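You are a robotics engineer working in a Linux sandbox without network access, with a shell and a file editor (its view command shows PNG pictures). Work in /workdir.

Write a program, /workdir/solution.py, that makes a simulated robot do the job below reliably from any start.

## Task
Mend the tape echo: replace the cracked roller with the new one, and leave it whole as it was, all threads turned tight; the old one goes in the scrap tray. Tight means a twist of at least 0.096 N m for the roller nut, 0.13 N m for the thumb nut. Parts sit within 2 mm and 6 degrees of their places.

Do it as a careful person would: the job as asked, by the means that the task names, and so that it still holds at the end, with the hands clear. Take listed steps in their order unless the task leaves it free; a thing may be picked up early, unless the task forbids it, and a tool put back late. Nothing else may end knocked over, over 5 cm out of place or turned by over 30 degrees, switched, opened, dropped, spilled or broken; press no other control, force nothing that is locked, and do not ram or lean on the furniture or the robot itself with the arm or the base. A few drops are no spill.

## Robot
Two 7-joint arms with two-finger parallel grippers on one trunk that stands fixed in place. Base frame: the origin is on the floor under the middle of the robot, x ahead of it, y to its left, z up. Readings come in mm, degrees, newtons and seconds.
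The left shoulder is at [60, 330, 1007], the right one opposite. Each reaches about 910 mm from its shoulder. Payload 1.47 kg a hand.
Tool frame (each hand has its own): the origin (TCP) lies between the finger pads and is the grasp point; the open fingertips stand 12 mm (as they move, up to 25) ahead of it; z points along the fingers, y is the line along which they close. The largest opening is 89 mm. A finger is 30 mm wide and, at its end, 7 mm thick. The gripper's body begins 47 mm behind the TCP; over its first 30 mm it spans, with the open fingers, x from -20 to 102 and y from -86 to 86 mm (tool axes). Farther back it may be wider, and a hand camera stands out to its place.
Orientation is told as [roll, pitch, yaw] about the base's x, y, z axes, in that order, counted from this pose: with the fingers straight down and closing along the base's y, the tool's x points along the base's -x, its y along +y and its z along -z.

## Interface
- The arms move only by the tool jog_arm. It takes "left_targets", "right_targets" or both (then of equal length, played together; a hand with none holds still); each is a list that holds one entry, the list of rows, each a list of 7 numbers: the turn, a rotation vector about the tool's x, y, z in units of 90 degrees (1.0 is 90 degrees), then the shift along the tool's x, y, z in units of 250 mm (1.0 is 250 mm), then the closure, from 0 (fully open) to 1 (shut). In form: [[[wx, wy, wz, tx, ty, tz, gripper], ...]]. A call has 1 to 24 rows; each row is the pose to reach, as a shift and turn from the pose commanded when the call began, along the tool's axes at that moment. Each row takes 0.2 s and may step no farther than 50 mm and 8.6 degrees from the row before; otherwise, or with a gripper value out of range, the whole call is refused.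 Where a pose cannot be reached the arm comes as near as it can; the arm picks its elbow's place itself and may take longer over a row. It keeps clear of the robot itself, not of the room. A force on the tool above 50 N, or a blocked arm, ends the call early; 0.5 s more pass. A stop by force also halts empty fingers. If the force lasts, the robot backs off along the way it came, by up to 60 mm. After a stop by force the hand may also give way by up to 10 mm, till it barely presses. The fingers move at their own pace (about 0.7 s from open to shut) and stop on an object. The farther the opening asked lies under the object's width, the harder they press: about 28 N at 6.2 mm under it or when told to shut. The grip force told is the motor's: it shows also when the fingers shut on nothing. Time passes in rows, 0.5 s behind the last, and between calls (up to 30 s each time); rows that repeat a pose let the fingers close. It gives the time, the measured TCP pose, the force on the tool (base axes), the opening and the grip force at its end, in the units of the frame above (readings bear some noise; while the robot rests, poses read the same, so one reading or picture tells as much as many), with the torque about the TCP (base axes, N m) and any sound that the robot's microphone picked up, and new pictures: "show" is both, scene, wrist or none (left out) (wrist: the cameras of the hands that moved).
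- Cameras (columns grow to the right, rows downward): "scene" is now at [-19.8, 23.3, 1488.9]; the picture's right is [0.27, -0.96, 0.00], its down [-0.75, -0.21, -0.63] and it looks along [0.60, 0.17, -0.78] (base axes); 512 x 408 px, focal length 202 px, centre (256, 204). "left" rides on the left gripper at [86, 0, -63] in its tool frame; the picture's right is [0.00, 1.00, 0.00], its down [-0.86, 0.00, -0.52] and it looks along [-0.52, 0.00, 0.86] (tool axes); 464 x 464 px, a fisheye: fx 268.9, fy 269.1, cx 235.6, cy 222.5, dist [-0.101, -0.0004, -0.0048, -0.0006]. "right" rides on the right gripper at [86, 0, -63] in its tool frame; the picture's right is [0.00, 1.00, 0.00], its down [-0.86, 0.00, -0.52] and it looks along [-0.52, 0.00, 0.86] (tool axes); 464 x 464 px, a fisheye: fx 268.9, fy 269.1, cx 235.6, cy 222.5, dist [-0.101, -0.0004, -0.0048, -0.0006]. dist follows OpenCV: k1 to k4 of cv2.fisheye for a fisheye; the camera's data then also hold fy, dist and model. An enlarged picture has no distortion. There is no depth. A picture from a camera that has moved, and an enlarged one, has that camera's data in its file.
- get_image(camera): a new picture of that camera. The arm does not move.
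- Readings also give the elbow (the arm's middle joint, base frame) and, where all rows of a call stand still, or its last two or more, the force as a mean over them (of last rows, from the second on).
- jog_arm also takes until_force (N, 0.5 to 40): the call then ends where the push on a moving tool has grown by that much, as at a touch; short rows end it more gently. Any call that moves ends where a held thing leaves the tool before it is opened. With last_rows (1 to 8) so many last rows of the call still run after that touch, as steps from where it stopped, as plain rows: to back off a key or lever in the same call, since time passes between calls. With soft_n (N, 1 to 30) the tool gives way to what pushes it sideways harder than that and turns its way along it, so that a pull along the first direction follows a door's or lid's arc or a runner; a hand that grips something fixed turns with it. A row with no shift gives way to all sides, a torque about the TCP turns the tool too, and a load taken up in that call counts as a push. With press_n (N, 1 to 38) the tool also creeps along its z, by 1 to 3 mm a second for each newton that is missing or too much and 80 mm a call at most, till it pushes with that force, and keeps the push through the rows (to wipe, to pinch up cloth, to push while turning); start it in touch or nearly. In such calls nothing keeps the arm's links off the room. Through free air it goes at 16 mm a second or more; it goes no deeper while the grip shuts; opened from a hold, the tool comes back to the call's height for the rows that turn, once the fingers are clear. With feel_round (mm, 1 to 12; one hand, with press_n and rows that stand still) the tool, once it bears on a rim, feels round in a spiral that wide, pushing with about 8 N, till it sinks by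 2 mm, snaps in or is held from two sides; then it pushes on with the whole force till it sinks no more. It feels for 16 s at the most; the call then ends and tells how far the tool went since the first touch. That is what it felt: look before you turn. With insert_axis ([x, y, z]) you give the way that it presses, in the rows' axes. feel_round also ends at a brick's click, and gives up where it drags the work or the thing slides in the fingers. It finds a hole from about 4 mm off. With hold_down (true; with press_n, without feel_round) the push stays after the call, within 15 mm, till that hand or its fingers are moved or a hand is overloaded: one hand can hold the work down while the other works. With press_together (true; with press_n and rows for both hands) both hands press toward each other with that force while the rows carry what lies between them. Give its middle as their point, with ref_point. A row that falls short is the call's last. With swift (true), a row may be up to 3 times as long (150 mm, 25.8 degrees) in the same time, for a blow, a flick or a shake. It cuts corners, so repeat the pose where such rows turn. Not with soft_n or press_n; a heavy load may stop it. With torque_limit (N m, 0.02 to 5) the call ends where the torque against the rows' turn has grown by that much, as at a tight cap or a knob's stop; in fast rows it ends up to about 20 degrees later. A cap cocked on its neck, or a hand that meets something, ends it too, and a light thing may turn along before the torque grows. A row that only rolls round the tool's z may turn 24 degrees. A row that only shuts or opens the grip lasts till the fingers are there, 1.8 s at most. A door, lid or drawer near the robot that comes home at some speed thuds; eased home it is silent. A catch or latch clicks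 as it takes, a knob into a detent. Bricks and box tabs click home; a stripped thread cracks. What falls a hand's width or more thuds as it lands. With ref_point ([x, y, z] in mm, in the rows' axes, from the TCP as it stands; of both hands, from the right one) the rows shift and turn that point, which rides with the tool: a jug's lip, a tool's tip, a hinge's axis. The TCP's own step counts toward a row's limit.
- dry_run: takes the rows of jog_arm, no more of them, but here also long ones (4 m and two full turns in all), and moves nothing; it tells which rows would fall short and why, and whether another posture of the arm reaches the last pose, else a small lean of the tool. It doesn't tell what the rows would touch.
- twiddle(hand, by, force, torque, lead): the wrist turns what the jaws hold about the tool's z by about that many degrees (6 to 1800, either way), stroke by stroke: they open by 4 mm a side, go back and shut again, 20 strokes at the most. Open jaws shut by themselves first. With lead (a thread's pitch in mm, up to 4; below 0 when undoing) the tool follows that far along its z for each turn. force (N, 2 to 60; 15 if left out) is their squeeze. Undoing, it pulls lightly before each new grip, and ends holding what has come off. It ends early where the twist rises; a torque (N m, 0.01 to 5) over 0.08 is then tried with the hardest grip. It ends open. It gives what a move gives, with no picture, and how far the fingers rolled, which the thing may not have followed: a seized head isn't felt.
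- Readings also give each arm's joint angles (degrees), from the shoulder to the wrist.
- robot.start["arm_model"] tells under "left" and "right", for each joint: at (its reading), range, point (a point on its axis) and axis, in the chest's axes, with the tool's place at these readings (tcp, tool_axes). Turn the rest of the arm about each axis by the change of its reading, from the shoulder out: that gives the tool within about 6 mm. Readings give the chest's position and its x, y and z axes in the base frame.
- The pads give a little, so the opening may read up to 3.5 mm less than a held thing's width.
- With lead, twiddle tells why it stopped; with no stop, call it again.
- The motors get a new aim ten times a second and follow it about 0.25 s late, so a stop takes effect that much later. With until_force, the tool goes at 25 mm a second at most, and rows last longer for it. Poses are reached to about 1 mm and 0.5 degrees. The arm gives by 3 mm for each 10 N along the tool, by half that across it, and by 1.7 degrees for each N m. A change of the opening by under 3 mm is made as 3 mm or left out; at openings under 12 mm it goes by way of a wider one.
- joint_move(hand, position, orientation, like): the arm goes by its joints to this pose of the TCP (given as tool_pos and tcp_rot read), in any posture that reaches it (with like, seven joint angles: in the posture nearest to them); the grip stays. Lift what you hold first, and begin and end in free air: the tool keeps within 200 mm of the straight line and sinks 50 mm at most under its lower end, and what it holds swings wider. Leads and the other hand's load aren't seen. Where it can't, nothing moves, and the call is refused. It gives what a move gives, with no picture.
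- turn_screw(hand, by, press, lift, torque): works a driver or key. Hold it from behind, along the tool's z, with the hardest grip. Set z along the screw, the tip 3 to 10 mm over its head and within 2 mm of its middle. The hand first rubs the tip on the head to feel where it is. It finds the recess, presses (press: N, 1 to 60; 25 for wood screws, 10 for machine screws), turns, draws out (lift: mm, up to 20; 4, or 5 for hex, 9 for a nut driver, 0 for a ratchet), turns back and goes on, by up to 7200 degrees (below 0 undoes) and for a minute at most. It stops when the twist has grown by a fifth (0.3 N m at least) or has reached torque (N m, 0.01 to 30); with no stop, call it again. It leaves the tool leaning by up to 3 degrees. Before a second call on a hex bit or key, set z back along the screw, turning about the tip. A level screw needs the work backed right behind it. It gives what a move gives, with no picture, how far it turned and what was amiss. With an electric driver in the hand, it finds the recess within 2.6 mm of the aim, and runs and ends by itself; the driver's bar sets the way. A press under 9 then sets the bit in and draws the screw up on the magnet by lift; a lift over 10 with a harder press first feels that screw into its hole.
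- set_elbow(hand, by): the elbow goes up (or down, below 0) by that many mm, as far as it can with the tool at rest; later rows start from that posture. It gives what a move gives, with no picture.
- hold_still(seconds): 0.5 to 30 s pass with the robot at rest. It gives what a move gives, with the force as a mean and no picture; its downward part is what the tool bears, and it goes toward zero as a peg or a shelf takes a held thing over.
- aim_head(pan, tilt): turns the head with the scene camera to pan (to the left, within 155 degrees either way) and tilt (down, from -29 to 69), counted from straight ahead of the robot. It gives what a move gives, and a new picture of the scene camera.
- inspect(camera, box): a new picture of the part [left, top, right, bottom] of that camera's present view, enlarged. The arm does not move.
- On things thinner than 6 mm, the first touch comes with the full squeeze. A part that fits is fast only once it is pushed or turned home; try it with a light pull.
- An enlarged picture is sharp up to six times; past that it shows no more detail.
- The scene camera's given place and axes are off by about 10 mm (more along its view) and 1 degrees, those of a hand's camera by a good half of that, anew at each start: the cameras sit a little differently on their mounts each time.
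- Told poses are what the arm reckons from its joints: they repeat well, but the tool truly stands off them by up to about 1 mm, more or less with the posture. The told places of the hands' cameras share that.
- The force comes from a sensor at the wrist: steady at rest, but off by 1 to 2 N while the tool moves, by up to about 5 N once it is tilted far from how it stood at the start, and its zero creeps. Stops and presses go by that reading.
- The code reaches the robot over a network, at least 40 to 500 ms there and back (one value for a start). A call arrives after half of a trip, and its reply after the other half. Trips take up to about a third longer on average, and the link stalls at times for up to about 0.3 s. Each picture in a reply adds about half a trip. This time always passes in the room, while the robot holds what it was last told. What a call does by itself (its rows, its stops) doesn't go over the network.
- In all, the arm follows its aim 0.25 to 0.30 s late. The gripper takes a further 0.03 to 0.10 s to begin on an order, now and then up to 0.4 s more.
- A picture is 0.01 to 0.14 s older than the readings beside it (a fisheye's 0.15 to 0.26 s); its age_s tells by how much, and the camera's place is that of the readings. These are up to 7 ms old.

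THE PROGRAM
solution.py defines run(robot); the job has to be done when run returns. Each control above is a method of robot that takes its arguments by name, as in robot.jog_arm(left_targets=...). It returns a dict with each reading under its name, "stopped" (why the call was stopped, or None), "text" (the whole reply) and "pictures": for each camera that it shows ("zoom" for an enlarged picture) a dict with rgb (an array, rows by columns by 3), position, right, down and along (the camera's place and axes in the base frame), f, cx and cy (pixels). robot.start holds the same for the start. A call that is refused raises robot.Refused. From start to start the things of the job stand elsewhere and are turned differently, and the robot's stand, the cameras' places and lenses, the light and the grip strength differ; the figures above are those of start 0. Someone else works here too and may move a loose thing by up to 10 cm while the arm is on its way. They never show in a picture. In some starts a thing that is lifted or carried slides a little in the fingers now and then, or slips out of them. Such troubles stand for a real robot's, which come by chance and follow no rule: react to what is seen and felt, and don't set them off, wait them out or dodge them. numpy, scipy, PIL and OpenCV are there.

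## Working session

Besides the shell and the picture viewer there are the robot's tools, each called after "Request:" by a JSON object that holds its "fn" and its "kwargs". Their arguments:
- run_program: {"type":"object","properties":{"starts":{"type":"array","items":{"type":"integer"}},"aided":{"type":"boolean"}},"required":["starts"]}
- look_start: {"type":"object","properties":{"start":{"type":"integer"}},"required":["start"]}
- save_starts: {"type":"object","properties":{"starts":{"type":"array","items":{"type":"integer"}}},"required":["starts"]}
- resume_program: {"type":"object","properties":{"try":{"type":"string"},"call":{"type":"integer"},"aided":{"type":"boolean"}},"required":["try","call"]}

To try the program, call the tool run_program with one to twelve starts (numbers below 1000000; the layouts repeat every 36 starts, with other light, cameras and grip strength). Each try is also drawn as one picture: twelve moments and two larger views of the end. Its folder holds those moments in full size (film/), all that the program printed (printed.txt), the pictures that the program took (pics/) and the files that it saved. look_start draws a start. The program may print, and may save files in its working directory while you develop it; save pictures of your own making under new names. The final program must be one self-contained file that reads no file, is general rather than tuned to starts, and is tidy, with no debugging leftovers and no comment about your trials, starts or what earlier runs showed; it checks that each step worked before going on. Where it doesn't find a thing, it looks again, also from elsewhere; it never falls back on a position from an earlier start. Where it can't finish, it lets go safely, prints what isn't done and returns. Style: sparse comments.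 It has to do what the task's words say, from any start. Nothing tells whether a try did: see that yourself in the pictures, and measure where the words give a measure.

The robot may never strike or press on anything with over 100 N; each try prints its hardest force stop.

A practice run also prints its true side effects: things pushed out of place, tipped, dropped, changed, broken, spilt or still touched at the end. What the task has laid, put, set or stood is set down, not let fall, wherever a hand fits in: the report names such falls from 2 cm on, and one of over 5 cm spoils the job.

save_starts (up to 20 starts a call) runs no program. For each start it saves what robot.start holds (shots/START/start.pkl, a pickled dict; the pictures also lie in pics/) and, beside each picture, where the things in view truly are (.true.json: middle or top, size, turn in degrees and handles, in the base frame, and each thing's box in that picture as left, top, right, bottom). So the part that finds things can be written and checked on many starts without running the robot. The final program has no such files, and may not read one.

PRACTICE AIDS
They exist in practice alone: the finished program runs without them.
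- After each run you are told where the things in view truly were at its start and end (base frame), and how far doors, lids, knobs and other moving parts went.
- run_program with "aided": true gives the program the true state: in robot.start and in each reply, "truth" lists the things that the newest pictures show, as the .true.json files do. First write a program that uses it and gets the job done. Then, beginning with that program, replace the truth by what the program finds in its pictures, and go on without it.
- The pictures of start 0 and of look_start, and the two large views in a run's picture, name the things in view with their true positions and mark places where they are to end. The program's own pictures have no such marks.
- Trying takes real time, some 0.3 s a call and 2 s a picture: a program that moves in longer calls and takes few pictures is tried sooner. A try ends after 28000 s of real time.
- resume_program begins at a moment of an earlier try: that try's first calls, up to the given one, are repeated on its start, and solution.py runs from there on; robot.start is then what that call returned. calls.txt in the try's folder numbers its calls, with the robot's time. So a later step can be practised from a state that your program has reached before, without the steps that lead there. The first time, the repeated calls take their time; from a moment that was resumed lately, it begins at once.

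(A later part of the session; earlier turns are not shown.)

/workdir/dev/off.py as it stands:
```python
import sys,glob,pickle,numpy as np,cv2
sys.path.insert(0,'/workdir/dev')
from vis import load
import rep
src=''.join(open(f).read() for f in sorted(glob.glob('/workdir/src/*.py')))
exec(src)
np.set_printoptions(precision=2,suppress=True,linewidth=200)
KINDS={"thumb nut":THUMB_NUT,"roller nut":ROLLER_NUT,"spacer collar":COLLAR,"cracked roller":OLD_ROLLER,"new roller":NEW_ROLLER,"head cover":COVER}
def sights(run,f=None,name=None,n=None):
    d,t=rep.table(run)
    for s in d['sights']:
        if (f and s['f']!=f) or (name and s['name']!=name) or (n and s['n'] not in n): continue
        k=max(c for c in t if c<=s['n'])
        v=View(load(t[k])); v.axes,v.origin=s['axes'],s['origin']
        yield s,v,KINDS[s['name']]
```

```bash
cd /workdir; cat src/40_bench.py
```

```text
class Bench:
    """What is known of the echo and the table, and the looking that keeps it true."""

    # The hand's turn, and where the thumb nut lies off its fingertips (tool axes).
    CALIBRATION = ((30, 0, 0, 16), (30, -70, 0, 30), (30, 20, 60, 50), (30, 20, -60, 50), (120, 0, 0, 16),
                   (210, 0, 0, 16), (210, 70, 0, 30), (210, 0, 0, 70))

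    def __init__(self, robot):
        self.hands = [Hand(robot, "left"), Hand(robot, "right")]
        self.busy, self.attempt = None, 0
        self.origin, self.yaw = None, 0.0
        self.parts, self.tray, self.tray_yaw = [], None, 0.0
        self.grid = self.bare = None
        self.random = np.random.default_rng(0)

    @property
    def standoff(self):
        """The way up from a part to where it is looked at; another one at each attempt."""
        return (35 + 6 * self.attempt) * UP

    def at(self, x, y, z):
        return self.origin + turn_z(self.yaw) @ [x, y, z]

    def local(self, points):
        return (points - self.origin) @ turn_z(self.yaw)

    def use(self, hand):
        if self.busy not in (None, hand):
            self.rest(self.busy)
        self.busy = hand
        return hand

    def nearest(self, place):
        return min(self.hands, key=lambda hand: apart(hand.shoulder, place))

    def rise(self, hand):
        if self.origin is not None and hand.place[2] < self.origin[2] + CARRY - 2:
            hand.go(level(hand.place, self.origin[2] + CARRY), step=25)

    def over(self, hand, place, turn, height=None):
        """Cross to a place at a safe height; what is carried over the echo is kept clear of its works."""
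        self.rise(hand)
        height = height or max(CARRY, self.local(place + self.standoff)[2])
        ends = hand.place, level(place, self.origin[2] + height)
        if hand.load and apart(*ends) > 40 and max(map(self.support, ends)) >= DECK:
            for end, turned in zip(ends, (hand.turn, turn)):
                hand.go(self.at(LANE, np.clip(self.local(end)[1], -190, 190), height), turned, step=30)
        hand.go(ends[1], turn, step=30)
        hand.straighten()

    def rest(self, hand):
        self.rise(hand)
        hand.go(hand.rest_place - hand.point[2] * UP, hand.REST_TURN)
        hand.rest()

    def boxes(self, but=None):
        """Everything that stands on the table, as boxes in the echo's frame."""
        boxes = [BODY, CHAMBER, *FITTINGS]
        things = []
        if self.tray is not None:
            walls = rectangle(3 - TRAY_X, TRAY_X - 3, 3 - TRAY_Y, TRAY_Y - 3, 12)[0] @ turn_z(self.tray_yaw).T
            things = [(self.tray, TRAY_X - 15, 0)] + [(self.tray + wall, 6, TRAY_RIM - TRAY_FLOOR) for wall in walls]
        for part in self.parts:
            if part is not but and not part.lost:
                half = part.kind.span / 2
                things += [(part.place + turn_z(part.yaw) @ [0, y, 0], part.kind.width / 2, part.kind.height)
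                           for y in np.linspace(-half, half, 1 + int(half / 16))]
        for place, half, height in things:
            x, y, z = self.local(place)
            boxes.append((x - half, x + half, y - half, y + half, z + height))
        return np.array(boxes)

    def gaps(self, points, but=None):
        """Distance of each point from the nearest thing on the table."""
        x, y, z = np.moveaxis(self.local(points), -1, 0)
        gaps = np.full(x.shape, np.inf)
        for x0, x1, y0, y1, top in self.boxes(but):
            outside = np.maximum([np.maximum(x0 - x, x - x1), np.maximum(y0 - y, y - y1), z - top], 0)
            gaps = np.minimum(gaps, np.linalg.norm(outside, axis=0))
        return gaps

    def support(self, place):
        """The height over the table at which a loose thing would lie there."""
        x, y, _ = self.local(place)
        tops = [top for x0, x1, y0, y1, top in (BODY, CHAMBER) if x0 < x < x1 and y0 < y < y1]
        if self.tray is not None and np.all(np.abs((place - self.tray) @ turn_z(self.tray_yaw))[:2] < (TRAY_X, TRAY_Y)):
            tops.append(TRAY_FLOOR)
        for part in self.parts:
            offset = np.abs((place - part.place) @ turn_z(part.yaw))
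            if not part.lost and offset[0] < part.kind.width / 2 and offset[1] < part.kind.length / 2:
                tops.append(part.place[2] + part.kind.height - self.origin[2])
        return max(tops, default=0.0)

    def find_echo(self):
        ahead = np.mean([hand.shoulder for hand in self.hands], 0) + [640, 0, -260]
        views = [View(hand.lens) for hand in self.hands]
        for side in (0, 150, -150, None):
            found = []
            for view in views:
                _, place, yaw = match_echo(view, ahead, 350, np.arange(-90, 91, 15), np.arange(-42, 43, 3), 5)
                found.append(refine_echo(view, place, yaw))
            for _, place, yaw in sorted(found, key=lambda guess: -guess[0]):
                hand = self.use(self.nearest(place))
                hand.go(level(place - [40, 0, 0], max(place[2] + 280, ahead[2] + 260)), 30)
                score, place, yaw = refine_echo(hand.survey(), place, yaw)
                if score > 0.4:
                    self.origin, self.yaw = place, yaw
                    return
            if side is not None:
                hand = self.use(self.nearest(ahead + [0, side, 0]))
                hand.go(ahead + [-130, side, 330], 30)
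                views = [hand.survey()]
        raise Trouble("the tape echo is nowhere to be seen")

    def calibrate(self, hand):
        """Find how the hand's camera sits, from a thumb nut that is touched and then seen from several sides.
        Gives the place of that nut."""
        self.use(hand).point = np.array([0, 0, fingertip(8)])
        nut, tall = self.at(0, hand.sign * STUD_Y, COVER_TOP), THUMB_NUT.height * UP
        self.over(hand, nut - [30, 0, 0], 30, COVER_TOP + 67)
        top = find_mark(hand.look(nut + tall, 42), nut + tall, 26)
        if top is None:
            raise Trouble("a thumb nut is not to be seen")
        hand.fingers(8)
        hand.go(top + 30 * UP)
        if not hand.go(top - 30 * UP, step=1.6, until_force=2.5):
            raise Trouble("a thumb nut is not to be felt")
        touched = level(top, hand.actual[2] - THUMB_NUT.width / 2 * np.radians(np.linalg.norm(hand.lean)))
        hand.go(touched + 16 * UP)
        hand.fingers(70)
        sightings = []
        for turn, *offset in self.CALIBRATION:
            hand.go(touched - hand.attitude(turn, np.zeros(3)) @ offset, turn)
            hand.straighten()
            view = hand.look(touched, 40)
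            seen = find_mark(view, touched, 26)
            if seen is not None:
                sightings.append((view.picture, view.project(seen)))
        if len(sightings) < 6:
            raise Trouble("a thumb nut is not to be seen from all sides")
        mount, top, misfit = fit_mount(sightings, touched)
        if misfit > 0.4:
            raise Trouble(f"the {hand.side} camera's pictures do not agree")
        hand.mount = mount
        if apart(top, touched) > 16:
            raise Trouble("the fingers may have touched down beside a thumb nut")
        self.origin = top - tall - turn_z(self.yaw) @ [0, hand.sign * STUD_Y, COVER_TOP]
        return top - tall

    def map_table(self, roller):
        """Note where the table is bare, where the tray stands and where the new roller seems to be."""
        self.grid = level_grid(self.origin, 620, 5)
        self.bare = np.zeros(self.grid.shape[:2], bool)
        x, y, _ = np.moveaxis(self.local(self.grid), -1, 0)
        best = 0.0
        for hand in sorted(self.hands, key=lambda hand: hand is not self.busy):
            self.use(hand).fingers(89)
            self.over(hand, self.at(-60, hand.sign * 260, 0), 30, 220)
            view = hand.survey()
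            self.bare |= table_colour(view, self.grid, (np.abs(x) < 100) & (np.abs(y - hand.sign * 300) < 130))
            if self.tray is None:
                self.tray, self.tray_yaw = find_tray(view, self.origin, 520) or (None, 0.0)
            centre = level(hand.place + [50, 0, 0], self.origin[2])
            for score, place, _ in match_part(view, roller.kind, centre, 0, 260, 12):
                if score > best and self.support(place) == 0:
                    best, roller.place, roller.lost = score, place, False

    def look_at(self, hand, kind, place, yaw, half):
        return hand.look(place + kind.height * UP, kind.width / 2 + half + 3, kind.span, yaw)

    def measure(self, hand, part, half=14):
        """Correct the part's place from a close picture; gives that picture, or None if the part is not there."""
        view = self.look_at(hand, part.kind, part.place, part.yaw, half)
        seen = sight(view, part.kind, part.place, part.yaw, half, 0.28 if part.fitted or hand.load else 0.5)
        if seen is None:
            return None
        part.place, part.yaw = seen
        return view

    def gauge(self, hand, part):
        """How high the part sits over its seat; None unless it is on its stud or spindle."""
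        highest = part.tip - part.seat[2] - part.kind.hollow + 2
        view = self.look_at(hand, part.kind, part.seat + highest / 2 * UP, self.yaw, highest / 2 + 4)
        return find_rise(view, part.kind, part.seat, self.yaw, highest)

    def guesses(self, view, part, centre):
        """Places and yaws at which the part seems to lie near centre, on whatever is under it."""
        others = [other for other in self.parts if other is not part and not other.lost and not other.kind.length]
        found = []
        for height in {self.support(spot) for spot in level_grid(centre, 105, 15).reshape(-1, 3)}:
            matches = match_part(view, part.kind, level(centre, self.origin[2] + height), self.yaw, 110, 4, 80)
            found += [(score, place, yaw) for score, place, yaw in matches
                      if score > 0.2 and abs(self.support(place) - height) < 1
                      and all(apart(place, other.place) > 10 for other in others)]
        return [guess[1:] for guess in sorted(found, key=lambda guess: -guess[0])[:3]]

    def askew_guesses(self, view, part, centre):
        """Poses in which the cover seems to lean, or a round part to lie on its side, near centre."""
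        kind, swarms = part.kind, []
        for cell in level_grid(level(centre, self.origin[2]), 75, 75).reshape(-1, 3):
            if kind.length:
                poses = self.random.uniform([-38, -38, 10, -35, -25, -40], [38, 38, 110, 35, 25, 40], (1000, 6))
                swarms.append(poses + np.r_[cell, 0, 0, self.yaw])
                continue
            places = level_grid(cell + kind.width / 2 * UP, 38, 2).reshape(-1, 3)
            places[self.gaps(places) < 2] += DECK * UP
            sight_lines = np.linspace(places, 0.6 * places + 0.4 * view.origin, 30)
            places = places[self.gaps(sight_lines).min(0) > 1]
            if len(places):
                swarms.append(np.array([(*place, *tilt) for place in places for tilt in 90 * circle(1, 24)[1, :12]]))
        spread = (3, 3, 3, 2, 3, 2) if kind.length else (2, 2, 0, 8, 8, 0)
        fits = swarms and fit_poses([view], kind, swarms, spread, self.random)
        return [pose for score, pose in fits if score > 0.55][:2]

    def verify(self, hand, part, pose):
        """The part's pose from close pictures all round a guess, or None if it is not there."""
        kind, middle, views = part.kind, pose[:3], []
        for turn in (30, 120, 210, 290):
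            stand = middle + hand.attitude(turn, np.zeros(3)) @ [50, 0, 0]
            self.over(hand, stand, turn, max(140, self.local(middle)[2] + 70 + kind.length / 3))
            views.append(hand.look(middle, 45 + kind.length / 2))
        spread = np.array((3, 3, 3, 2, 3, 2) if kind.length else (3, 3, 3, 12, 12, 0))
        swarms = pose + 1.4 * spread * self.random.normal(size=(4, 4000, 6))
        score, pose = fit_poses(views, kind, swarms, spread, self.random)[0]
        return pose if score > 0.6 and (kind.length or self.gaps(pose[:3]) > 1) else None

    def search(self, part):
        """Look for a part that has been moved or has fallen, outward from where it was last.
        Gives its pose if it is found askew."""
        last = part.place
        part.fitted, part.lost = False, True
        if apart(last, part.seat) < 15:
            hand = self.use(self.nearest(part.seat))
            hand.fingers(70)
            self.over(hand, part.seat, self.seat_turn(hand, part))
            rise = self.gauge(hand, part)
            if rise is not None:
                part.place, part.yaw, part.fitted, part.lost = part.seat + rise * UP, self.yaw, True, False
                return None
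        tiles = [last] + [self.at(x, y, 0) for x in (-70, 130) for y in np.arange(-510, 511, 170)]
        stops = [(tile, turn) for tile in tiles for turn in (30, 150, 250)]
        for centre, turn in sorted(stops, key=lambda stop: apart(stop[0], last) + 2 * stop[1]):
            hand = self.use(self.nearest(centre))
            hand.fingers(89)
            stand = centre - hand.attitude(turn, np.zeros(3)) @ [30, 0, 0]
            self.over(hand, [min(stand[0], self.origin[0] + 40), np.clip(stand[1], -450, 450)], turn, 200)
            view = hand.look(level(centre, self.origin[2] + self.support(centre)), 125 + part.kind.length / 2)
            for part.place, part.yaw in self.guesses(view, part, centre):
                if self.measure(hand, part, 8):
                    part.lost = False
                    return None
            for guess in self.askew_guesses(view, part, centre):
                pose = self.verify(hand, part, guess)
                if pose is not None:
                    part.place = pose[:3]
                    return pose
            part.place = last
        raise Missing(f"the {part.name} is nowhere to be seen")

    def spot_tray(self, hand):
        """Bring the hand over the tray, wherever that stands now."""
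        tiles = [self.at(-40, hand.sign * y, 0) for y in (280, 400, 150)]
        for centre in [self.tray, self.tray] * (self.tray is not None) + tiles:
            for _ in range(3):
                self.over(hand, centre, 30)
                seen = find_tray(hand.survey(), level(centre, self.origin[2]), 300)
                if seen is None:
                    break
                self.tray, self.tray_yaw = seen
                if apart(self.tray, centre) < 15:
                    return
                centre = self.tray
        raise Trouble("the scrap tray is nowhere to be seen")

    def seat_turn(self, hand, part):
        """The turn at which the fingers go in beside the tape, or across the cover."""
        return hand.sign * self.yaw + (90 if part.kind.length else 180)

    def room(self, part, place, axes, point):
        """The gap that the open hand keeps to all else, with the given point of its frame at place."""
        points = place + (gripper_points(part.kind.opening) - point) @ axes.T
        return min(self.gaps(points, part).min(), 20)

    def best_grip(self, hand, part, place, yaw, asides=ASIDES):
        """The hand's turn and the part's offset in the fingers that leave most room for a grip, and that room."""
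        kind, rated = part.kind, []
        turns = hand.turns(place, yaw + 90, 180) if kind.length else hand.turns(place, self.yaw, 10)
        for aside in (kind.aside, *asides):
            for turn in turns:
                lean = hand.lean_for(place, turn)
                axes = hand.attitude(turn, lean)
                room = self.room(part, place, axes, [aside, *grip_point(kind)[1:]])
                rated.append((room - 0.02 * abs(turn - 40) - abs(lean @ axes[:, 0]), turn, aside, room))
            roomy = [grip for grip in rated if grip[-1] > 3]
            if roomy:
                return max(roomy)[1:]
        return max(rated, key=lambda grip: grip[-1])[1:]

    def free_spot(self, hand, part, hands):
        """A bare place near the hand at which to lay the part, within easy reach of the given hands."""
        free = self.bare & (self.gaps(self.grid, part) > 8)
        room = cv2.distanceTransform(free.astype(np.uint8), cv2.DIST_L2, 5) * 5
        half = part.kind.span / 2
        shifts = [np.rint(turn_z(self.yaw)[:2, 1] * y / 5).astype(int) for y in np.linspace(-half, half, 5)]
        room = np.min([np.roll(room, shift, (0, 1)) for shift in shifts], 0) - part.kind.width / 2
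        local = self.local(self.grid)
        usable = (local[..., 0] < 40) & (np.abs(local[..., 1]) < 470)
        for other in hands:
            reach = np.linalg.norm((self.grid - other.shoulder)[..., :2], axis=-1)
            usable &= (reach > 400) & (reach < 680)
        cost = np.linalg.norm((self.grid - hand.place)[..., :2], axis=-1) - 10 * np.minimum(room, 60)
        for margin in (20, 6):
            spots = usable & (room > margin)
            for place in self.grid[spots][np.argsort(cost[spots])][:600:4]:
                turn, _, gap = self.best_grip(hand, part, place, self.yaw, ())
                if gap > margin / 2:
                    return place, turn
        raise Trouble(f"there is no room to lay the {part.name} down")
```

```bash
cd /workdir; cat src/50_job.py
```

```text
class Grip:
    """How a part lies in the fingers; noted while it still stands where it was taken."""

    def __init__(self, hand, part, view=None, tilt=(0, 0, 0)):
        self.hand, self.kind, self.view = hand, part.kind, view
        self.place, self.yaw = part.place, part.yaw
        self.tcp, self.axes = hand.measured()
        self.first = view and find_lie(view, self.kind, self.place, self.yaw, self.axes)
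        self.frame = self.axes.T @ Rotation.from_rotvec(tilt, degrees=True).as_matrix() @ turn_z(self.yaw)
        if view:
            hand.point = (self.place - self.tcp) @ self.axes

    def check(self):
        """Allow for a slide in the fingers, as far as the part can be made out between them."""
        if self.first is None:
            return
        now = find_lie(self.hand.look_again(self.view), self.kind, self.place, self.yaw, self.axes)
        if now is not None and np.abs(now - self.first).max() > 0.7:
            shift, tilt = np.split(now - self.first, 2)
            tilt, tall = Rotation.from_rotvec(tilt, degrees=True).as_matrix(), self.kind.height * UP
            self.hand.point = (self.place + tall + shift - tilt @ tall - self.tcp) @ self.axes
            self.frame = self.axes.T @ tilt @ turn_z(self.yaw)

    def lean(self, turn):
        """The lean of the tool that sets the part upright."""
        axis = self.hand.attitude(turn, np.zeros(3)) @ self.frame[:, 2]
        return np.degrees(np.cross(axis, UP))

    def turn_for(self, yaw):
        """The turn of the hand that gives the part this yaw."""
        way = self.hand.attitude(self.hand.turn, self.lean(self.hand.turn)) @ self.frame[:, 0]
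        return self.hand.turn + self.hand.sign * ((yaw - np.degrees(np.arctan2(way[1], way[0])) + 180) % 360 - 180)


class Job(Bench):
    """The handling of the parts. A step raises Trouble where it fails, and can then be begun again."""

    def prepare(self):
        for hand in self.hands:
            hand.rest()
        self.find_echo()
        nuts = {hand.side: self.persist(self.calibrate, hand)
                for hand in sorted(self.hands, key=lambda hand: hand is not self.busy)}
        across = nuts["left"] - nuts["right"]
        if abs(np.linalg.norm(across) - 2 * STUD_Y) > 5:
            raise Trouble("the thumb nuts are not where they belong")
        self.origin = (nuts["left"] + nuts["right"]) / 2 - COVER_TOP * UP
        self.yaw = np.degrees(np.arctan2(-across[0], across[1]))

        def fitted(name, kind, y, z, tip):
            return Part(name, kind, self.at(0, y, z), self.origin[2] + tip, self.at(0, y, z), self.yaw)

        self.parts = [fitted("left thumb nut", THUMB_NUT, STUD_Y, COVER_TOP, STUD_TIP),
                      fitted("right thumb nut", THUMB_NUT, -STUD_Y, COVER_TOP, STUD_TIP),
                      fitted("head cover", COVER, 0, COVER_TOP - COVER.height, STUD_TIP),
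                      fitted("roller nut", ROLLER_NUT, SPINDLE_Y, 82, SPINDLE_TIP),
                      fitted("spacer collar", COLLAR, SPINDLE_Y, 74, SPINDLE_TIP),
                      fitted("cracked roller", OLD_ROLLER, SPINDLE_Y, 60, SPINDLE_TIP),
                      fitted("new roller", NEW_ROLLER, SPINDLE_Y, 60, SPINDLE_TIP)]
        roller = self.parts[-1]
        roller.fitted, roller.lost = False, True
        self.map_table(roller)
        if roller.lost or not self.approach(self.use(self.nearest(roller.place)), roller):
            self.persist(self.locate, roller)

    def persist(self, step, *arguments):
        for self.attempt in range(TRIES):
            try:
                return step(*arguments)
            except Trouble as trouble:
                print(f"Trouble: {trouble}.")
                self.recover()
                if self.attempt == TRIES - 1 or isinstance(trouble, Missing):
                    raise

    def recover(self):
        """Empty the working hand and lift it clear."""
        hand = self.busy
        for lay_down in (self.park, self.park, self.let_go):
            if hand.load:
                with suppress(Trouble):
                    hand.go(hold=3)
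                    lay_down(hand, hand.load)
        if hand.load:
            raise Trouble(f"the {hand.load.name} cannot be laid down")
        if hand.closure == 1:
            hand.fingers(hand.read("opening") + 9)
        self.rise(hand)

    def let_go(self, hand, part):
        """For want of a better place, lower the part onto the deck."""
        self.over(hand, self.at(LANE, 0, DECK), self.grip.turn_for(self.yaw) if part.kind.length else hand.turn)
        hand.go(self.at(LANE, 0, DECK - 10), step=2.5, until_force=4)
        part.place, part.yaw, part.fitted, part.lost = hand.actual, self.yaw, False, True
        self.release(hand, part)

    def approach(self, hand, part):
        """Bring the open hand over the part; false if it is not there."""
        hand.point = grip_point(part.kind)
        self.rise(hand)
        hand.fingers(part.kind.opening)
        turn = self.seat_turn(hand, part) if part.fitted else self.best_grip(hand, part, part.place, part.yaw)[0]
        self.over(hand, part.place, turn + np.sign(150 - turn) * 25 * (self.attempt % 3))
        return self.measure(hand, part)

    def hover(self, hand, part, turn):
        if abs(turn - hand.turn) > 5:
            self.over(hand, part.place, turn)
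        hand.go(part.place + self.standoff, turn)
        if not self.measure(hand, part, 6):
            part.lost = True
            raise Trouble(f"the {part.name} is no longer where it was")

    def grasp(self, hand, part):
        """Lower the open fingers round the part and shut them."""
        turn = hand.turn
        if part.kind.length:
            turn += (hand.sign * part.yaw - turn) % 180 - 90
        lean = hand.lean_for(part.place, turn)
        sunk = 15 * np.sin(np.radians(np.linalg.norm(lean))) + 2 - part.kind.bite
        place = part.place + max(0, sunk) * UP
        self.close_on(hand, part, place, turn, lean, (part.kind.height + 3) * UP)

    def close_on(self, hand, part, place, turn, lean, run_up):
        hand.go(place + run_up, turn, lean)
        if hand.go(place, lean=lean, step=4, until_force=8):
            hand.go(place + run_up, lean=lean)
            part.lost = True
            raise Trouble(f"the fingers have met something at the {part.name}")
        hand.fingers(0)
        if not hand.holds(part):
            hand.fingers(part.kind.opening)
            part.lost = True
            raise Trouble(f"the fingers have missed the {part.name}")

    def set_right(self, part, pose):
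        """Take up a part that is askew and lay it down; one on its side is laid leaning, so that it tips over flat."""
        kind, middle, axes = part.kind, pose[:3], pose_axes(pose)
        hand, axis = self.use(self.nearest(middle)), axes[:, 2] * np.sign(axes[2, 2])
        hinge, tilt = np.cross(UP, axis) / np.hypot(*axis[:2]), np.degrees(np.arccos(axis[2]))
        part.yaw = pose[5] if kind.length else np.degrees(np.arctan2(hinge[1], hinge[0]))
        on_side = tilt > 50
        lean = hand.lean_for(middle, 180) if on_side else min(tilt, 30) * hinge
        grips = [(turn, np.array([aside, 0, fingertip(kind.width) - 4]))
                 for aside in (0, *ASIDES) for turn in hand.turns(middle, part.yaw + 90, 180)]
        rooms = [self.room(part, middle, hand.attitude(turn, lean), point) for turn, point in grips]
        turn, hand.point = grips[np.minimum(rooms, 4).argmax()]
        tool = hand.attitude(turn, lean)
        hand.fingers(kind.opening)
        self.over(hand, middle, turn)
        self.close_on(hand, part, middle, turn, lean, -30 * tool[:, 2])
        hand.load = part
        self.grip = Grip(hand, part, tilt=45 * np.cross(UP, tool[:, 0]) if on_side else tilt * hinge)
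        lowest = max(0.35 * (kind.width + kind.height), 0.65 * (20 + hand.point[0])) if on_side else kind.height / 2
        hand.point = hand.point - lowest * self.grip.frame[:, 2]
        hand.go(hand.place + 30 * UP, lean=lean, step=8)
        self.park(hand, part)

    def locate(self, part):
        """Find a lost part, and see that it lies flat."""
        pose = self.search(part)
        if pose is not None:
            self.set_right(part, pose)
        if part.lost:
            raise Trouble(f"the {part.name} is not where it was laid")

    def note_grip(self, hand, part):
        hand.load = part
        self.grip = Grip(hand, part, self.measure(hand, part, 6))

    def pick(self, part, hand=None):
        """Take up a loose part."""
        if part.lost or not self.approach(self.use(hand or self.nearest(part.place)), part):
            self.locate(part)
            raise Trouble(f"the {part.name} has been found in another place")
        hand = self.busy
        turn, hand.point[0], room = self.best_grip(hand, part, part.place, part.yaw)
        if room < 0.5:
            raise Trouble(f"the fingers have no room beside the {part.name}")
        self.hover(hand, part, turn)
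        self.grasp(hand, part)
        self.note_grip(hand, part)
        hand.go(hand.place + 15 * UP, lean=hand.lean, step=8)
        return hand

    def set_down(self, hand, part, place, turn):
        self.over(hand, place, turn)
        self.grip.check()
        if part.kind.length:
            turn = self.grip.turn_for(self.yaw)
        lean = self.grip.lean(turn)
        hand.go(place + 30 * UP, turn, lean, step=25)
        landed = (hand.go(place + 6 * UP, lean=lean, step=5, until_force=5)
                  or hand.go(place - 6 * UP, lean=lean, step=1.6, until_force=3))
        if not landed or hand.actual[2] > place[2] + 7:
            self.bare &= np.linalg.norm((self.grid - place)[..., :2], axis=-1) > 30
            raise Trouble(f"the {part.name} has not come to stand")
        part.place, part.yaw, part.fitted = level(hand.actual, place[2]), self.yaw, False
        self.release(hand, part)

    def release(self, hand, part):
        hand.load = None
        hand.fingers(part.kind.opening)
        hand.go(hand.place + self.standoff, step=20)

    def park(self, hand, part, hands=()):
        self.rise(hand)
        place, turn = self.free_spot(hand, part, [hand, *hands])
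        self.set_down(hand, part, place, turn if np.linalg.norm(self.grip.lean(turn)) < 25 else 180)
        part.lost = not self.measure(hand, part)

    def fetch(self, hand, part):
        """Get a loose part squarely into the hand, by way of a free spot if it lies too far off or hemmed in."""
        for _ in range(3):
            near = not part.lost and apart(hand.shoulder, part.place) < 700
            holder = self.pick(part, hand if near else None)
            if near and abs(hand.point[0] - part.kind.aside) < 3:
                return
            self.park(holder, part, [hand])
        raise Trouble(f"the {part.name} is not to be gripped squarely")

    def unscrew(self, hand, nut):
        for _ in range(6):
            hand.twiddle(-1800)
            if hand.holds(nut):
                hand.load, self.grip = nut, Grip(hand, nut)
                return
        raise Trouble(f"the {nut.name} does not come off")

    def take_hold(self, part):
        """Grip a part that is on its stud or spindle."""
        hand = self.use(self.nearest(part.seat))
        if not self.approach(hand, part):
            part.lost = True
            raise Trouble(f"the {part.name} is not on its seat")
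        self.hover(hand, part, self.seat_turn(hand, part))
        self.grasp(hand, part)
        return hand

    def lift_off(self, part):
        hand = self.take_hold(part)
        if part.kind.twist:
            for other in self.parts:
                if apart(other.seat, part.seat) < 1:
                    other.seat = level(part.place, other.seat[2])
            self.unscrew(hand, part)
        else:
            if part.kind.length:
                part.seat, self.yaw = level(part.place, part.seat[2]), part.yaw
            self.note_grip(hand, part)
        if hand.go(level(hand.place, max(part.tip + 4, hand.place[2] + 2)), step=4, until_force=15):
            self.release(hand, part)
            part.lost = True
            raise Trouble(f"the {part.name} sticks")
        part.fitted = False
        return hand

    def take_off(self, part, *hands):
        if part.lost:
            self.locate(part)
        if part.fitted:
            self.park(self.lift_off(part), part, hands)
        elif self.local(part.place)[2] > DECK / 2:
            self.park(self.pick(part), part, hands)
        if part.lost:
            raise Trouble(f"the {part.name} is not where it was laid")

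    def discard(self, part):
        hand = self.nearest(self.at(0, 280, 0) if self.tray is None else self.tray)
        if part.lost:
            self.locate(part)
        if part.fitted and self.nearest(part.seat) is hand:
            self.lift_off(part)
        else:
            self.take_off(part, hand)
            self.fetch(hand, part)
        self.spot_tray(hand)
        self.set_down(hand, part, self.tray, 30)
        if not self.measure(hand, part):
            part.lost = True
            raise Trouble(f"the {part.name} is not in the tray")

    def insert(self, hand, part, turn):
        """Lower the held part over the end of its stud or spindle: to its seat, or a nut to its first thread."""
        entry = part.tip - part.kind.hollow
        goal = entry - 1.2 if part.kind.twist else part.seat[2]
        self.over(hand, part.seat, turn)
        self.grip.check()
        if np.linalg.norm(self.grip.lean(turn)) > 4:
            raise Trouble(f"the {part.name} does not lie straight in the fingers")
        if part.kind.length:
            turn = self.grip.turn_for(self.yaw)
        hand.go(level(part.seat, part.tip + 4), turn, step=5, until_force=4)
        hand.settle()
        hand.go(level(part.seat, goal - 3), step=1.6, until_force=4)
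        for _ in range(3):
            if hand.actual[2] < goal + 0.7:
                return
            hand.go(hold=2, press_n=6, feel_round=3)
            if part.kind.twist:
                return
            hand.go(level(hand.place, goal - 3), step=1.6, until_force=6)
        if hand.actual[2] > goal + 2:
            raise Trouble(f"the {part.name} does not go home")

    def start_thread(self, hand, nut):
        """Turn the nut on under a light push, and try it with a pull."""
        self.insert(hand, nut, 160 + 130 * hand.sign)
        hand.go(turn=160 - 130 * hand.sign, press_n=4)
        hand.go(hand.place + 1.5 * UP)
        if not hand.go(hand.place + 7 * UP, step=1.2, until_force=4):
            raise Trouble(f"the {nut.name} has not caught its thread")
        hand.go(hand.place - 0.7 * UP)

    def tighten(self, hand, nut):
        for _ in range(6):
            hand.twiddle(1800, torque=nut.kind.twist)
            if "twist" in (hand.reply["stopped"] or ""):
                hand.go(hand.place + self.standoff, step=20)
                return
        raise Trouble(f"the {nut.name} does not come tight")

    def put_on(self, part):
        hand = self.nearest(part.seat)
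        if part.lost:
            self.locate(part)
        if part.fitted and not part.kind.twist and part.place[2] > part.seat[2] + 1.5:
            self.park(self.lift_off(part), part)
        if not part.fitted:
            self.fetch(hand, part)
            if part.kind.twist:
                self.start_thread(hand, part)
            else:
                self.insert(hand, part, self.grip.turn_for(self.yaw) if part.kind.length else self.seat_turn(hand, part))
            part.place, part.yaw, part.fitted = level(part.seat, hand.actual[2]), self.yaw, True
            self.release(hand, part)
        if part.kind.twist:
            self.tighten(self.take_hold(part), part)
        rise = self.gauge(self.use(hand), part)
        if rise is None or abs(rise) > 1.5:
            part.lost = True
            raise Trouble(f"the {part.name} is not on its seat")
        part.place = part.seat

    def steps(self):
        left_nut, right_nut, cover, roller_nut, collar, old, new = self.parts
        return [*((f"taking off the {part.name}", self.take_off, part)
                  for part in (left_nut, right_nut, cover, roller_nut, collar)),
                (f"laying the {old.name} in the scrap tray", self.discard, old),
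                *((f"fitting the {part.name}", self.put_on, part)
                  for part in (new, collar, roller_nut, cover, right_nut, left_nut))]


def run(robot):
    job = Job(robot)
    todo = ["everything"]
    try:
        job.prepare()
        steps = job.steps()
        todo = [name for name, _, _ in steps]
        for _, step, part in steps:
            job.persist(step, part)
            todo.pop(0)
    except (Trouble, robot.Refused) as trouble:
        print(f"Stopped: {trouble}. Not done: {', '.join(todo)}.")
    try:
        if job.busy:
            job.rest(job.busy)
    except (Trouble, robot.Refused) as trouble:
        print(f"The hand is not back at rest: {trouble}.")
    if not todo:
        print("The roller is replaced and the echo is closed.")
```

```bash
cd /workdir; cat dev/drops.py; cat dev/harness.py; ls; ls tries 2>/dev/null | tail -5; cat dev/lg.py
```

```text
_MAX_TROUBLES = 60

def _drop_test(job, part, rng):
    for k in range(2):
        hand = job.persist(job.pick, part)
        s, u = hand.sign, rng.random()
        if part.kind.length:
            at, way = (((LANE, s * rng.uniform(130, 240)), (0, rng.choice([-1, 1]))) if u < 0.6 else ((rng.uniform(-30, 0), rng.uniform(-40, 40)), (0, rng.choice([-1, 1]))))
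        elif u < 0.7: at, way = (rng.uniform(-34, 20), s * rng.uniform(146, 158)), (0, s)
        else: at, way = (rng.uniform(-15, 0), s * 75 if "thumb" in part.name else -25), (0, rng.choice([-1, 1]))
        place, way = job.at(*at, 128), np.array([*way, 0.0])
        speed = 15
        job.over(hand, place - 1.5 * speed * way, job.grip.turn_for(job.yaw) if part.kind.length else hand.turn, 128)
        rows = []
        for i in (1, 2, 3):
            if i == 2: hand.closure = 1 - part.kind.opening / 89
            rows.append(hand.row(hand.pose + np.r_[i * speed * way, 0, 0, 0, 0]))
        hand.load, part.lost, part.place, part.fitted = None, True, place, False
        hand.jog(rows); hand.pose = hand.measured_pose()
        _log("DROP", part.name, np.round(at), way[:2]); n = _STATE["n"]
        job.persist(job.take_off, part)
        _log("RECOVERED", part.name, _STATE["n"] - n, "calls")

_steps0 = Job.steps
def _steps_drop(job):
    rng = np.random.default_rng(int(abs(job.parts[-1].place[0] * 1000)))
    def test(part):
        try: _drop_test(job, part, rng)
        except Trouble as t: _log("GAVE UP", t); job.recover()
        except Exception: _log(_tb.format_exc()); _print("BUG", _tb.format_exc()[-200:]); job.recover()
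    p = job.parts
    return _steps0(job)[:5] + [("old", job.take_off, p[5])] + [("drop", test, p[i]) for i in (2, 4, 3, 0, 1, 5, 6)]
Job.steps = _steps_drop
_QUIET = True


# ---------------- development harness (not part of the final program) ----------------
import pickle as _pickle, sys as _sys, time as _time, traceback as _tb, json as _json
np.set_printoptions(precision=2, suppress=True, linewidth=220)
_LOG = None
_STATE = {"n": 0, "truth": [], "t": 0}


def _log(*a):
    _LOG.write(" ".join(str(x) for x in a) + "\n"); _LOG.flush()


def _stack():
    f, names = _sys._getframe(2), []
    while f:
        n = f.f_code.co_name
        if n not in ("jog", "follow", "persist", "run", "_run", "<module>", "<genexpr>", "<listcomp>", "wrapped", "call") and f.f_code.co_filename == _stack.__code__.co_filename:
            names.append(n)
        f = f.f_back
    return "/".join(names[::-1][-4:])


class _Proxy:
    def __init__(self, robot):
        self._r, self.start, self.Refused, self.replies = robot, robot.start, robot.Refused, []
        self._keep(robot.start)

    def _keep(self, r):
        d = dict(r); d["pictures"] = {k: {a: b for a, b in v.items() if a != "rgb"} for k, v in r.get("pictures", {}).items()}
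        self.replies.append(d)

    def __getattr__(self, name):
        def call(**k):
            r = getattr(self._r, name)(**k)
            _STATE["n"] += 1; n = _STATE["n"]; self._keep(r)
            if r.get("pictures") and "truth" in r: _STATE["truth"] = r["truth"]
            _STATE["t"] = r.get("time_s", _STATE["t"])
            h = k.get("hand") or ("left" if "left_targets" in k else "right" if "right_targets" in k else None)
            if h:
                o = {a: b for a, b in k.items() if not a.endswith("targets") and a != "hand"}
                _log(n, "t%.0f" % r["time_s"], _stack(), h[0], o or "", "p", r[h + "_tool_pos"], r[h + "_tcp_rot"], "F", r[h + "_force"], "Mz", r[h + "_moment"][2], "op", r[h + "_opening"], r[h + "_finger_force"], "j7", r[h + "_joint angles"][6], "el", r[h + "_elbow"][1])
                for l in r["text"].split("\n"):
                    if l and not l.startswith(("left_", "right_", "chest", "head pan", "time_s", "stops so far", "left joints allow", "right joints allow")):
                        _log("      >", l[:230].replace("the force on the tool changed by as much as was asked; the commanded pose now lies on the row's line, as far along as the tool got", "touch"))
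            else:
                _log(n, _stack(), name, k.get("camera", ""))
            return r
        return call


_NAMES = {THUMB_NUT: "thumb nut", ROLLER_NUT: "roller nut", COLLAR: "spacer collar", OLD_ROLLER: "cracked roller", NEW_ROLLER: "new roller", COVER: "head cover"}
_SIGHTS = []


def _true(kind, place):
    ts = [t for t in _STATE["truth"] if t["name"] == _NAMES[kind]]
    t = min(ts, key=lambda t: apart(t["centre"], place)) if ts else None
    return t and (t["centre"], t.get("tilt"), t.get("yaw"))


_LAST = {}
_fit_edges, _match_part = fit_edges, match_part


def fit_edges(*a):
    _LAST["fit"] = r = _fit_edges(*a); return r


_fit_poses = fit_poses


def fit_poses(*a):
    r = _fit_poses(*a); _LAST["poses"] = [round(float(s), 2) for s, _ in r[:4]]; return r


def match_part(*a, **k):
    _LAST["match"] = r = _match_part(*a, **k); return r


def _watch(name):
    f = globals()[name]

    def wrapped(view, kind, place, yaw, *a):
        _LAST.clear()
        r = f(view, kind, place, yaw, *a)
        out = (r[0] - place, round(r[1], 2)) if isinstance(r, tuple) else r if r is None else np.round(r, 2)
        fit = _LAST.get("fit")
        _log("     ", name, _NAMES[kind], np.array(place), "->", out, "scores", [round(float(m[0]), 2) for m in _LAST.get("match", [])],
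             fit and "swell %.2f share %.2f" % (fit[0][6], fit[1]), "| true", _true(kind, place))
        _SIGHTS.append(dict(n=_STATE["n"], f=name, name=_NAMES[kind], place=np.array(place), yaw=yaw, a=a, axes=view.axes, origin=view.origin, found=r, truth=_true(kind, place), stack=_stack()))
        return r
    globals()[name] = wrapped


for _n in ("sight", "find_rise", "find_lie"): _watch(_n)


def _trace(cls, name):
    f = getattr(cls, name)

    def wrapped(self, *a, **k):
        r = f(self, *a, **k)
        extra = ""
        if name == "calibrate": extra = (a[0].mount, self.origin)
        if name == "find_echo": extra = (self.origin, self.yaw)
        if name == "verify": extra = ("guess", a[2], "true", _true(a[1].kind, a[2]), _LAST.get("poses"))
        if name == "askew_guesses": extra = ("true", _true(a[1].kind, a[2]), _LAST.get("poses"))
        if name == "note_grip": extra = (a[0].point,)
        if name == "check": extra = (self.hand.point, self.lean(self.hand.turn))
        if name == "map_table": extra = (self.origin, self.yaw, self.tray, self.tray_yaw, a[0].place, a[0].lost)
        _log("   ==", name, [x.name for x in a if isinstance(x, Part)], r if not isinstance(r, Hand) else "", extra)
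        return r
    setattr(cls, name, wrapped)


for _n in ("calibrate", "find_echo", "map_table", "search", "free_spot", "askew_guesses", "verify"): _trace(Bench, _n)
for _n in ("note_grip", "take_off", "put_on", "discard"): _trace(Job, _n)
_trace(Grip, "check")
_run, _print, _steps, _prepare = run, print, Job.steps, Job.prepare
_RESUME = globals().get("_RESUME")
_MAX_TROUBLES = globals().get("_MAX_TROUBLES", 6)


def _snapshot(job, index):
    def plain(o, skip): return {k: v for k, v in vars(o).items() if k not in skip}
    state = dict(index=index, job=plain(job, ("hands", "busy", "parts", "grip", "grid")), busy=job.hands.index(job.busy), grid=job.grid[124, 124],
                 hands=[plain(h, ("robot", "reply", "load")) for h in job.hands], parts=[dict(plain(p, ("kind",)), kind=_NAMES[p.kind]) for p in job.parts])
    for h in state["hands"]: h["lens"] = dict(h["lens"], rgb=np.zeros((464, 464, 3), np.uint8))
    import zlib
    open("state_%02d_call%d.pkz" % (index, _STATE["n"] + _STATE.get("base", 0)), "wb").write(zlib.compress(_pickle.dumps(state)))


def _steps_dev(job):
    def staged(i, step):
        def f(part):
            if _STATE.get("stage") != i: _snapshot(job, i); _STATE["stage"] = i
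            return step(part)
        return f
    return [(n, staged(i, s), p) for i, (n, s, p) in enumerate(_steps(job))][_STATE.get("first", 0):globals().get("_LAST_STEP")]


def _restore(job):
    import zlib, base64
    state = _pickle.loads(zlib.decompress(base64.b64decode(_RESUME[1])))
    vars(job).update(state["job"]); job.grid = level_grid(state["grid"], 620, 5)
    for h, d in zip(job.hands, state["hands"]): vars(h).update(d)
    kinds = {v: k for k, v in _NAMES.items()}
    job.parts = [Part(**dict(d, kind=kinds[d["kind"]])) for d in state["parts"]]
    job.busy = job.hands[state["busy"]]; _STATE["first"] = state["index"]; _STATE["base"] = _RESUME[0]


Job.steps = _steps_dev
if _RESUME:
    Job.prepare = _restore

    def _bare_init(self, robot, side):
        self.robot, self.side, self.reply, self.load = robot, side, robot.start, None
    Hand.__init__ = _bare_init


class _Abort(Exception):
    pass


def print(*a):
    _log("!!", *a)
    if not globals().get("_QUIET"): _print("#%d t%.0f" % (_STATE["n"], _STATE["t"]), *a)
    if str(a[0]).startswith("Trouble"):
        _STATE["troubles"] = _STATE.get("troubles", 0) + 1
        if _STATE["troubles"] >= _MAX_TROUBLES: raise _Abort


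def run(robot):
    global _LOG
    _LOG = open("log.txt", "w")
    proxy = _Proxy(robot); t0 = _time.time()
    try:
        if _RESUME: proxy.start = proxy.hold_still(seconds=0.5)
        _run(proxy)
    except _Abort:
        _print("aborted")
    except Exception:
        print(_tb.format_exc()[-900:])
    finally:
        _pickle.dump(dict(replies=proxy.replies, sights=_SIGHTS), open("replies.pkl", "wb"))
        _print("calls", _STATE["n"], "sim", _STATE["t"], "real %.0f" % (_time.time() - t0))
__pycache__
build
dev
old
pics
runs
shots
solution.py
src
start0
import sys,re
# lg.py run from to [width]
run,a,b=sys.argv[1],int(sys.argv[2]),int(sys.argv[3]); w=int(sys.argv[4]) if len(sys.argv)>4 else 200
n=0
for l in open(f'/workdir/runs/{run}/log.txt'):
    m=re.match(r'(\d+) ',l)
    if m: n=int(m.group(1))
    if a<=n<=b and not re.search(r'inspect|settle hold_still',l):
        l=re.sub(r'np\.float64\(([-\d.]+?\.\d{1,2})\d*\)',r'\1',l); l=l.replace('array(','').replace('])',']').replace(', ',' ')
        l=re.sub(r' +',' ',l); l=re.sub(r'^(\d+ t\d+ )\S*?([^/ ]+/[^/ ]+) ',r'\1\2 ',l); l=re.sub(r' el [-\d.]+','',l)
        print(l.rstrip()[:w])
```

```bash
cd /workdir; cat dev/fake.py
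```

```text
exec(open('/workdir/dev/off.py').read())
import zlib
class Fake:
    class Refused(Exception): pass
    def __init__(s,run):
        rs=pickle.load(open(f'/workdir/runs/{run}/replies.pkl','rb'))['replies']; s.start=dict(rs[0]); s.r=dict(rs[253]); s.width=24; s.log=[]
        for k in s.start['pictures'].values(): k['rgb']=np.zeros((464,464,3),np.uint8)
    def jog_arm(s,**k):
        side='left' if 'left_targets' in k else 'right'; row=np.array(k[side+'_targets'][0][-1]); r=s.r=dict(s.r,stopped=None)
        A=Rotation.from_euler('xyz',r[side+'_tcp_rot'],degrees=True).as_matrix()@DOWN
        r[side+'_tool_pos']=(r[side+'_tool_pos']+A@row[3:6]*250).tolist()
        A=A@Rotation.from_rotvec(row[:3]*90,degrees=True).as_matrix(); r[side+'_tcp_rot']=Rotation.from_matrix(A@DOWN).as_euler('xyz',degrees=True).tolist()
        r[side+'_opening']=max(89*(1-row[6]),s.width); r[side+'_finger_force']=28*(row[6]>0.99)
        if k.get('until_force')==3: r['stopped']='touch'
        s.log.append((side[0],np.round(r[side+'_tool_pos']),np.round(r[side+'_tcp_rot']),round(r[side+'_opening']))); return r
    def hold_still(s,**k): return s.r
    set_elbow=joint_move=hold_still
    def get_image(s,camera): return dict(pictures={camera:s.start['pictures'][camera]})
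    def inspect(s,camera,box): return dict(pictures={'zoom':s.start['pictures'][camera]})
def make(run='017_start36'):
    f=Fake(run); job=Job(f); st=pickle.loads(zlib.decompress(open(glob.glob(f'/workdir/runs/{run}/state_06*')[0],'rb').read()))
    vars(job).update(st['job']); job.grid=level_grid(st['grid'],620,5)
    for h,d in zip(job.hands,st['hands']): vars(h).update(d); h.reply=f.r
    job.parts=[Part(**dict(d,kind=KINDS[d['kind']])) for d in st['parts']]; job.busy=job.hands[st['busy']]
    return f,job
```

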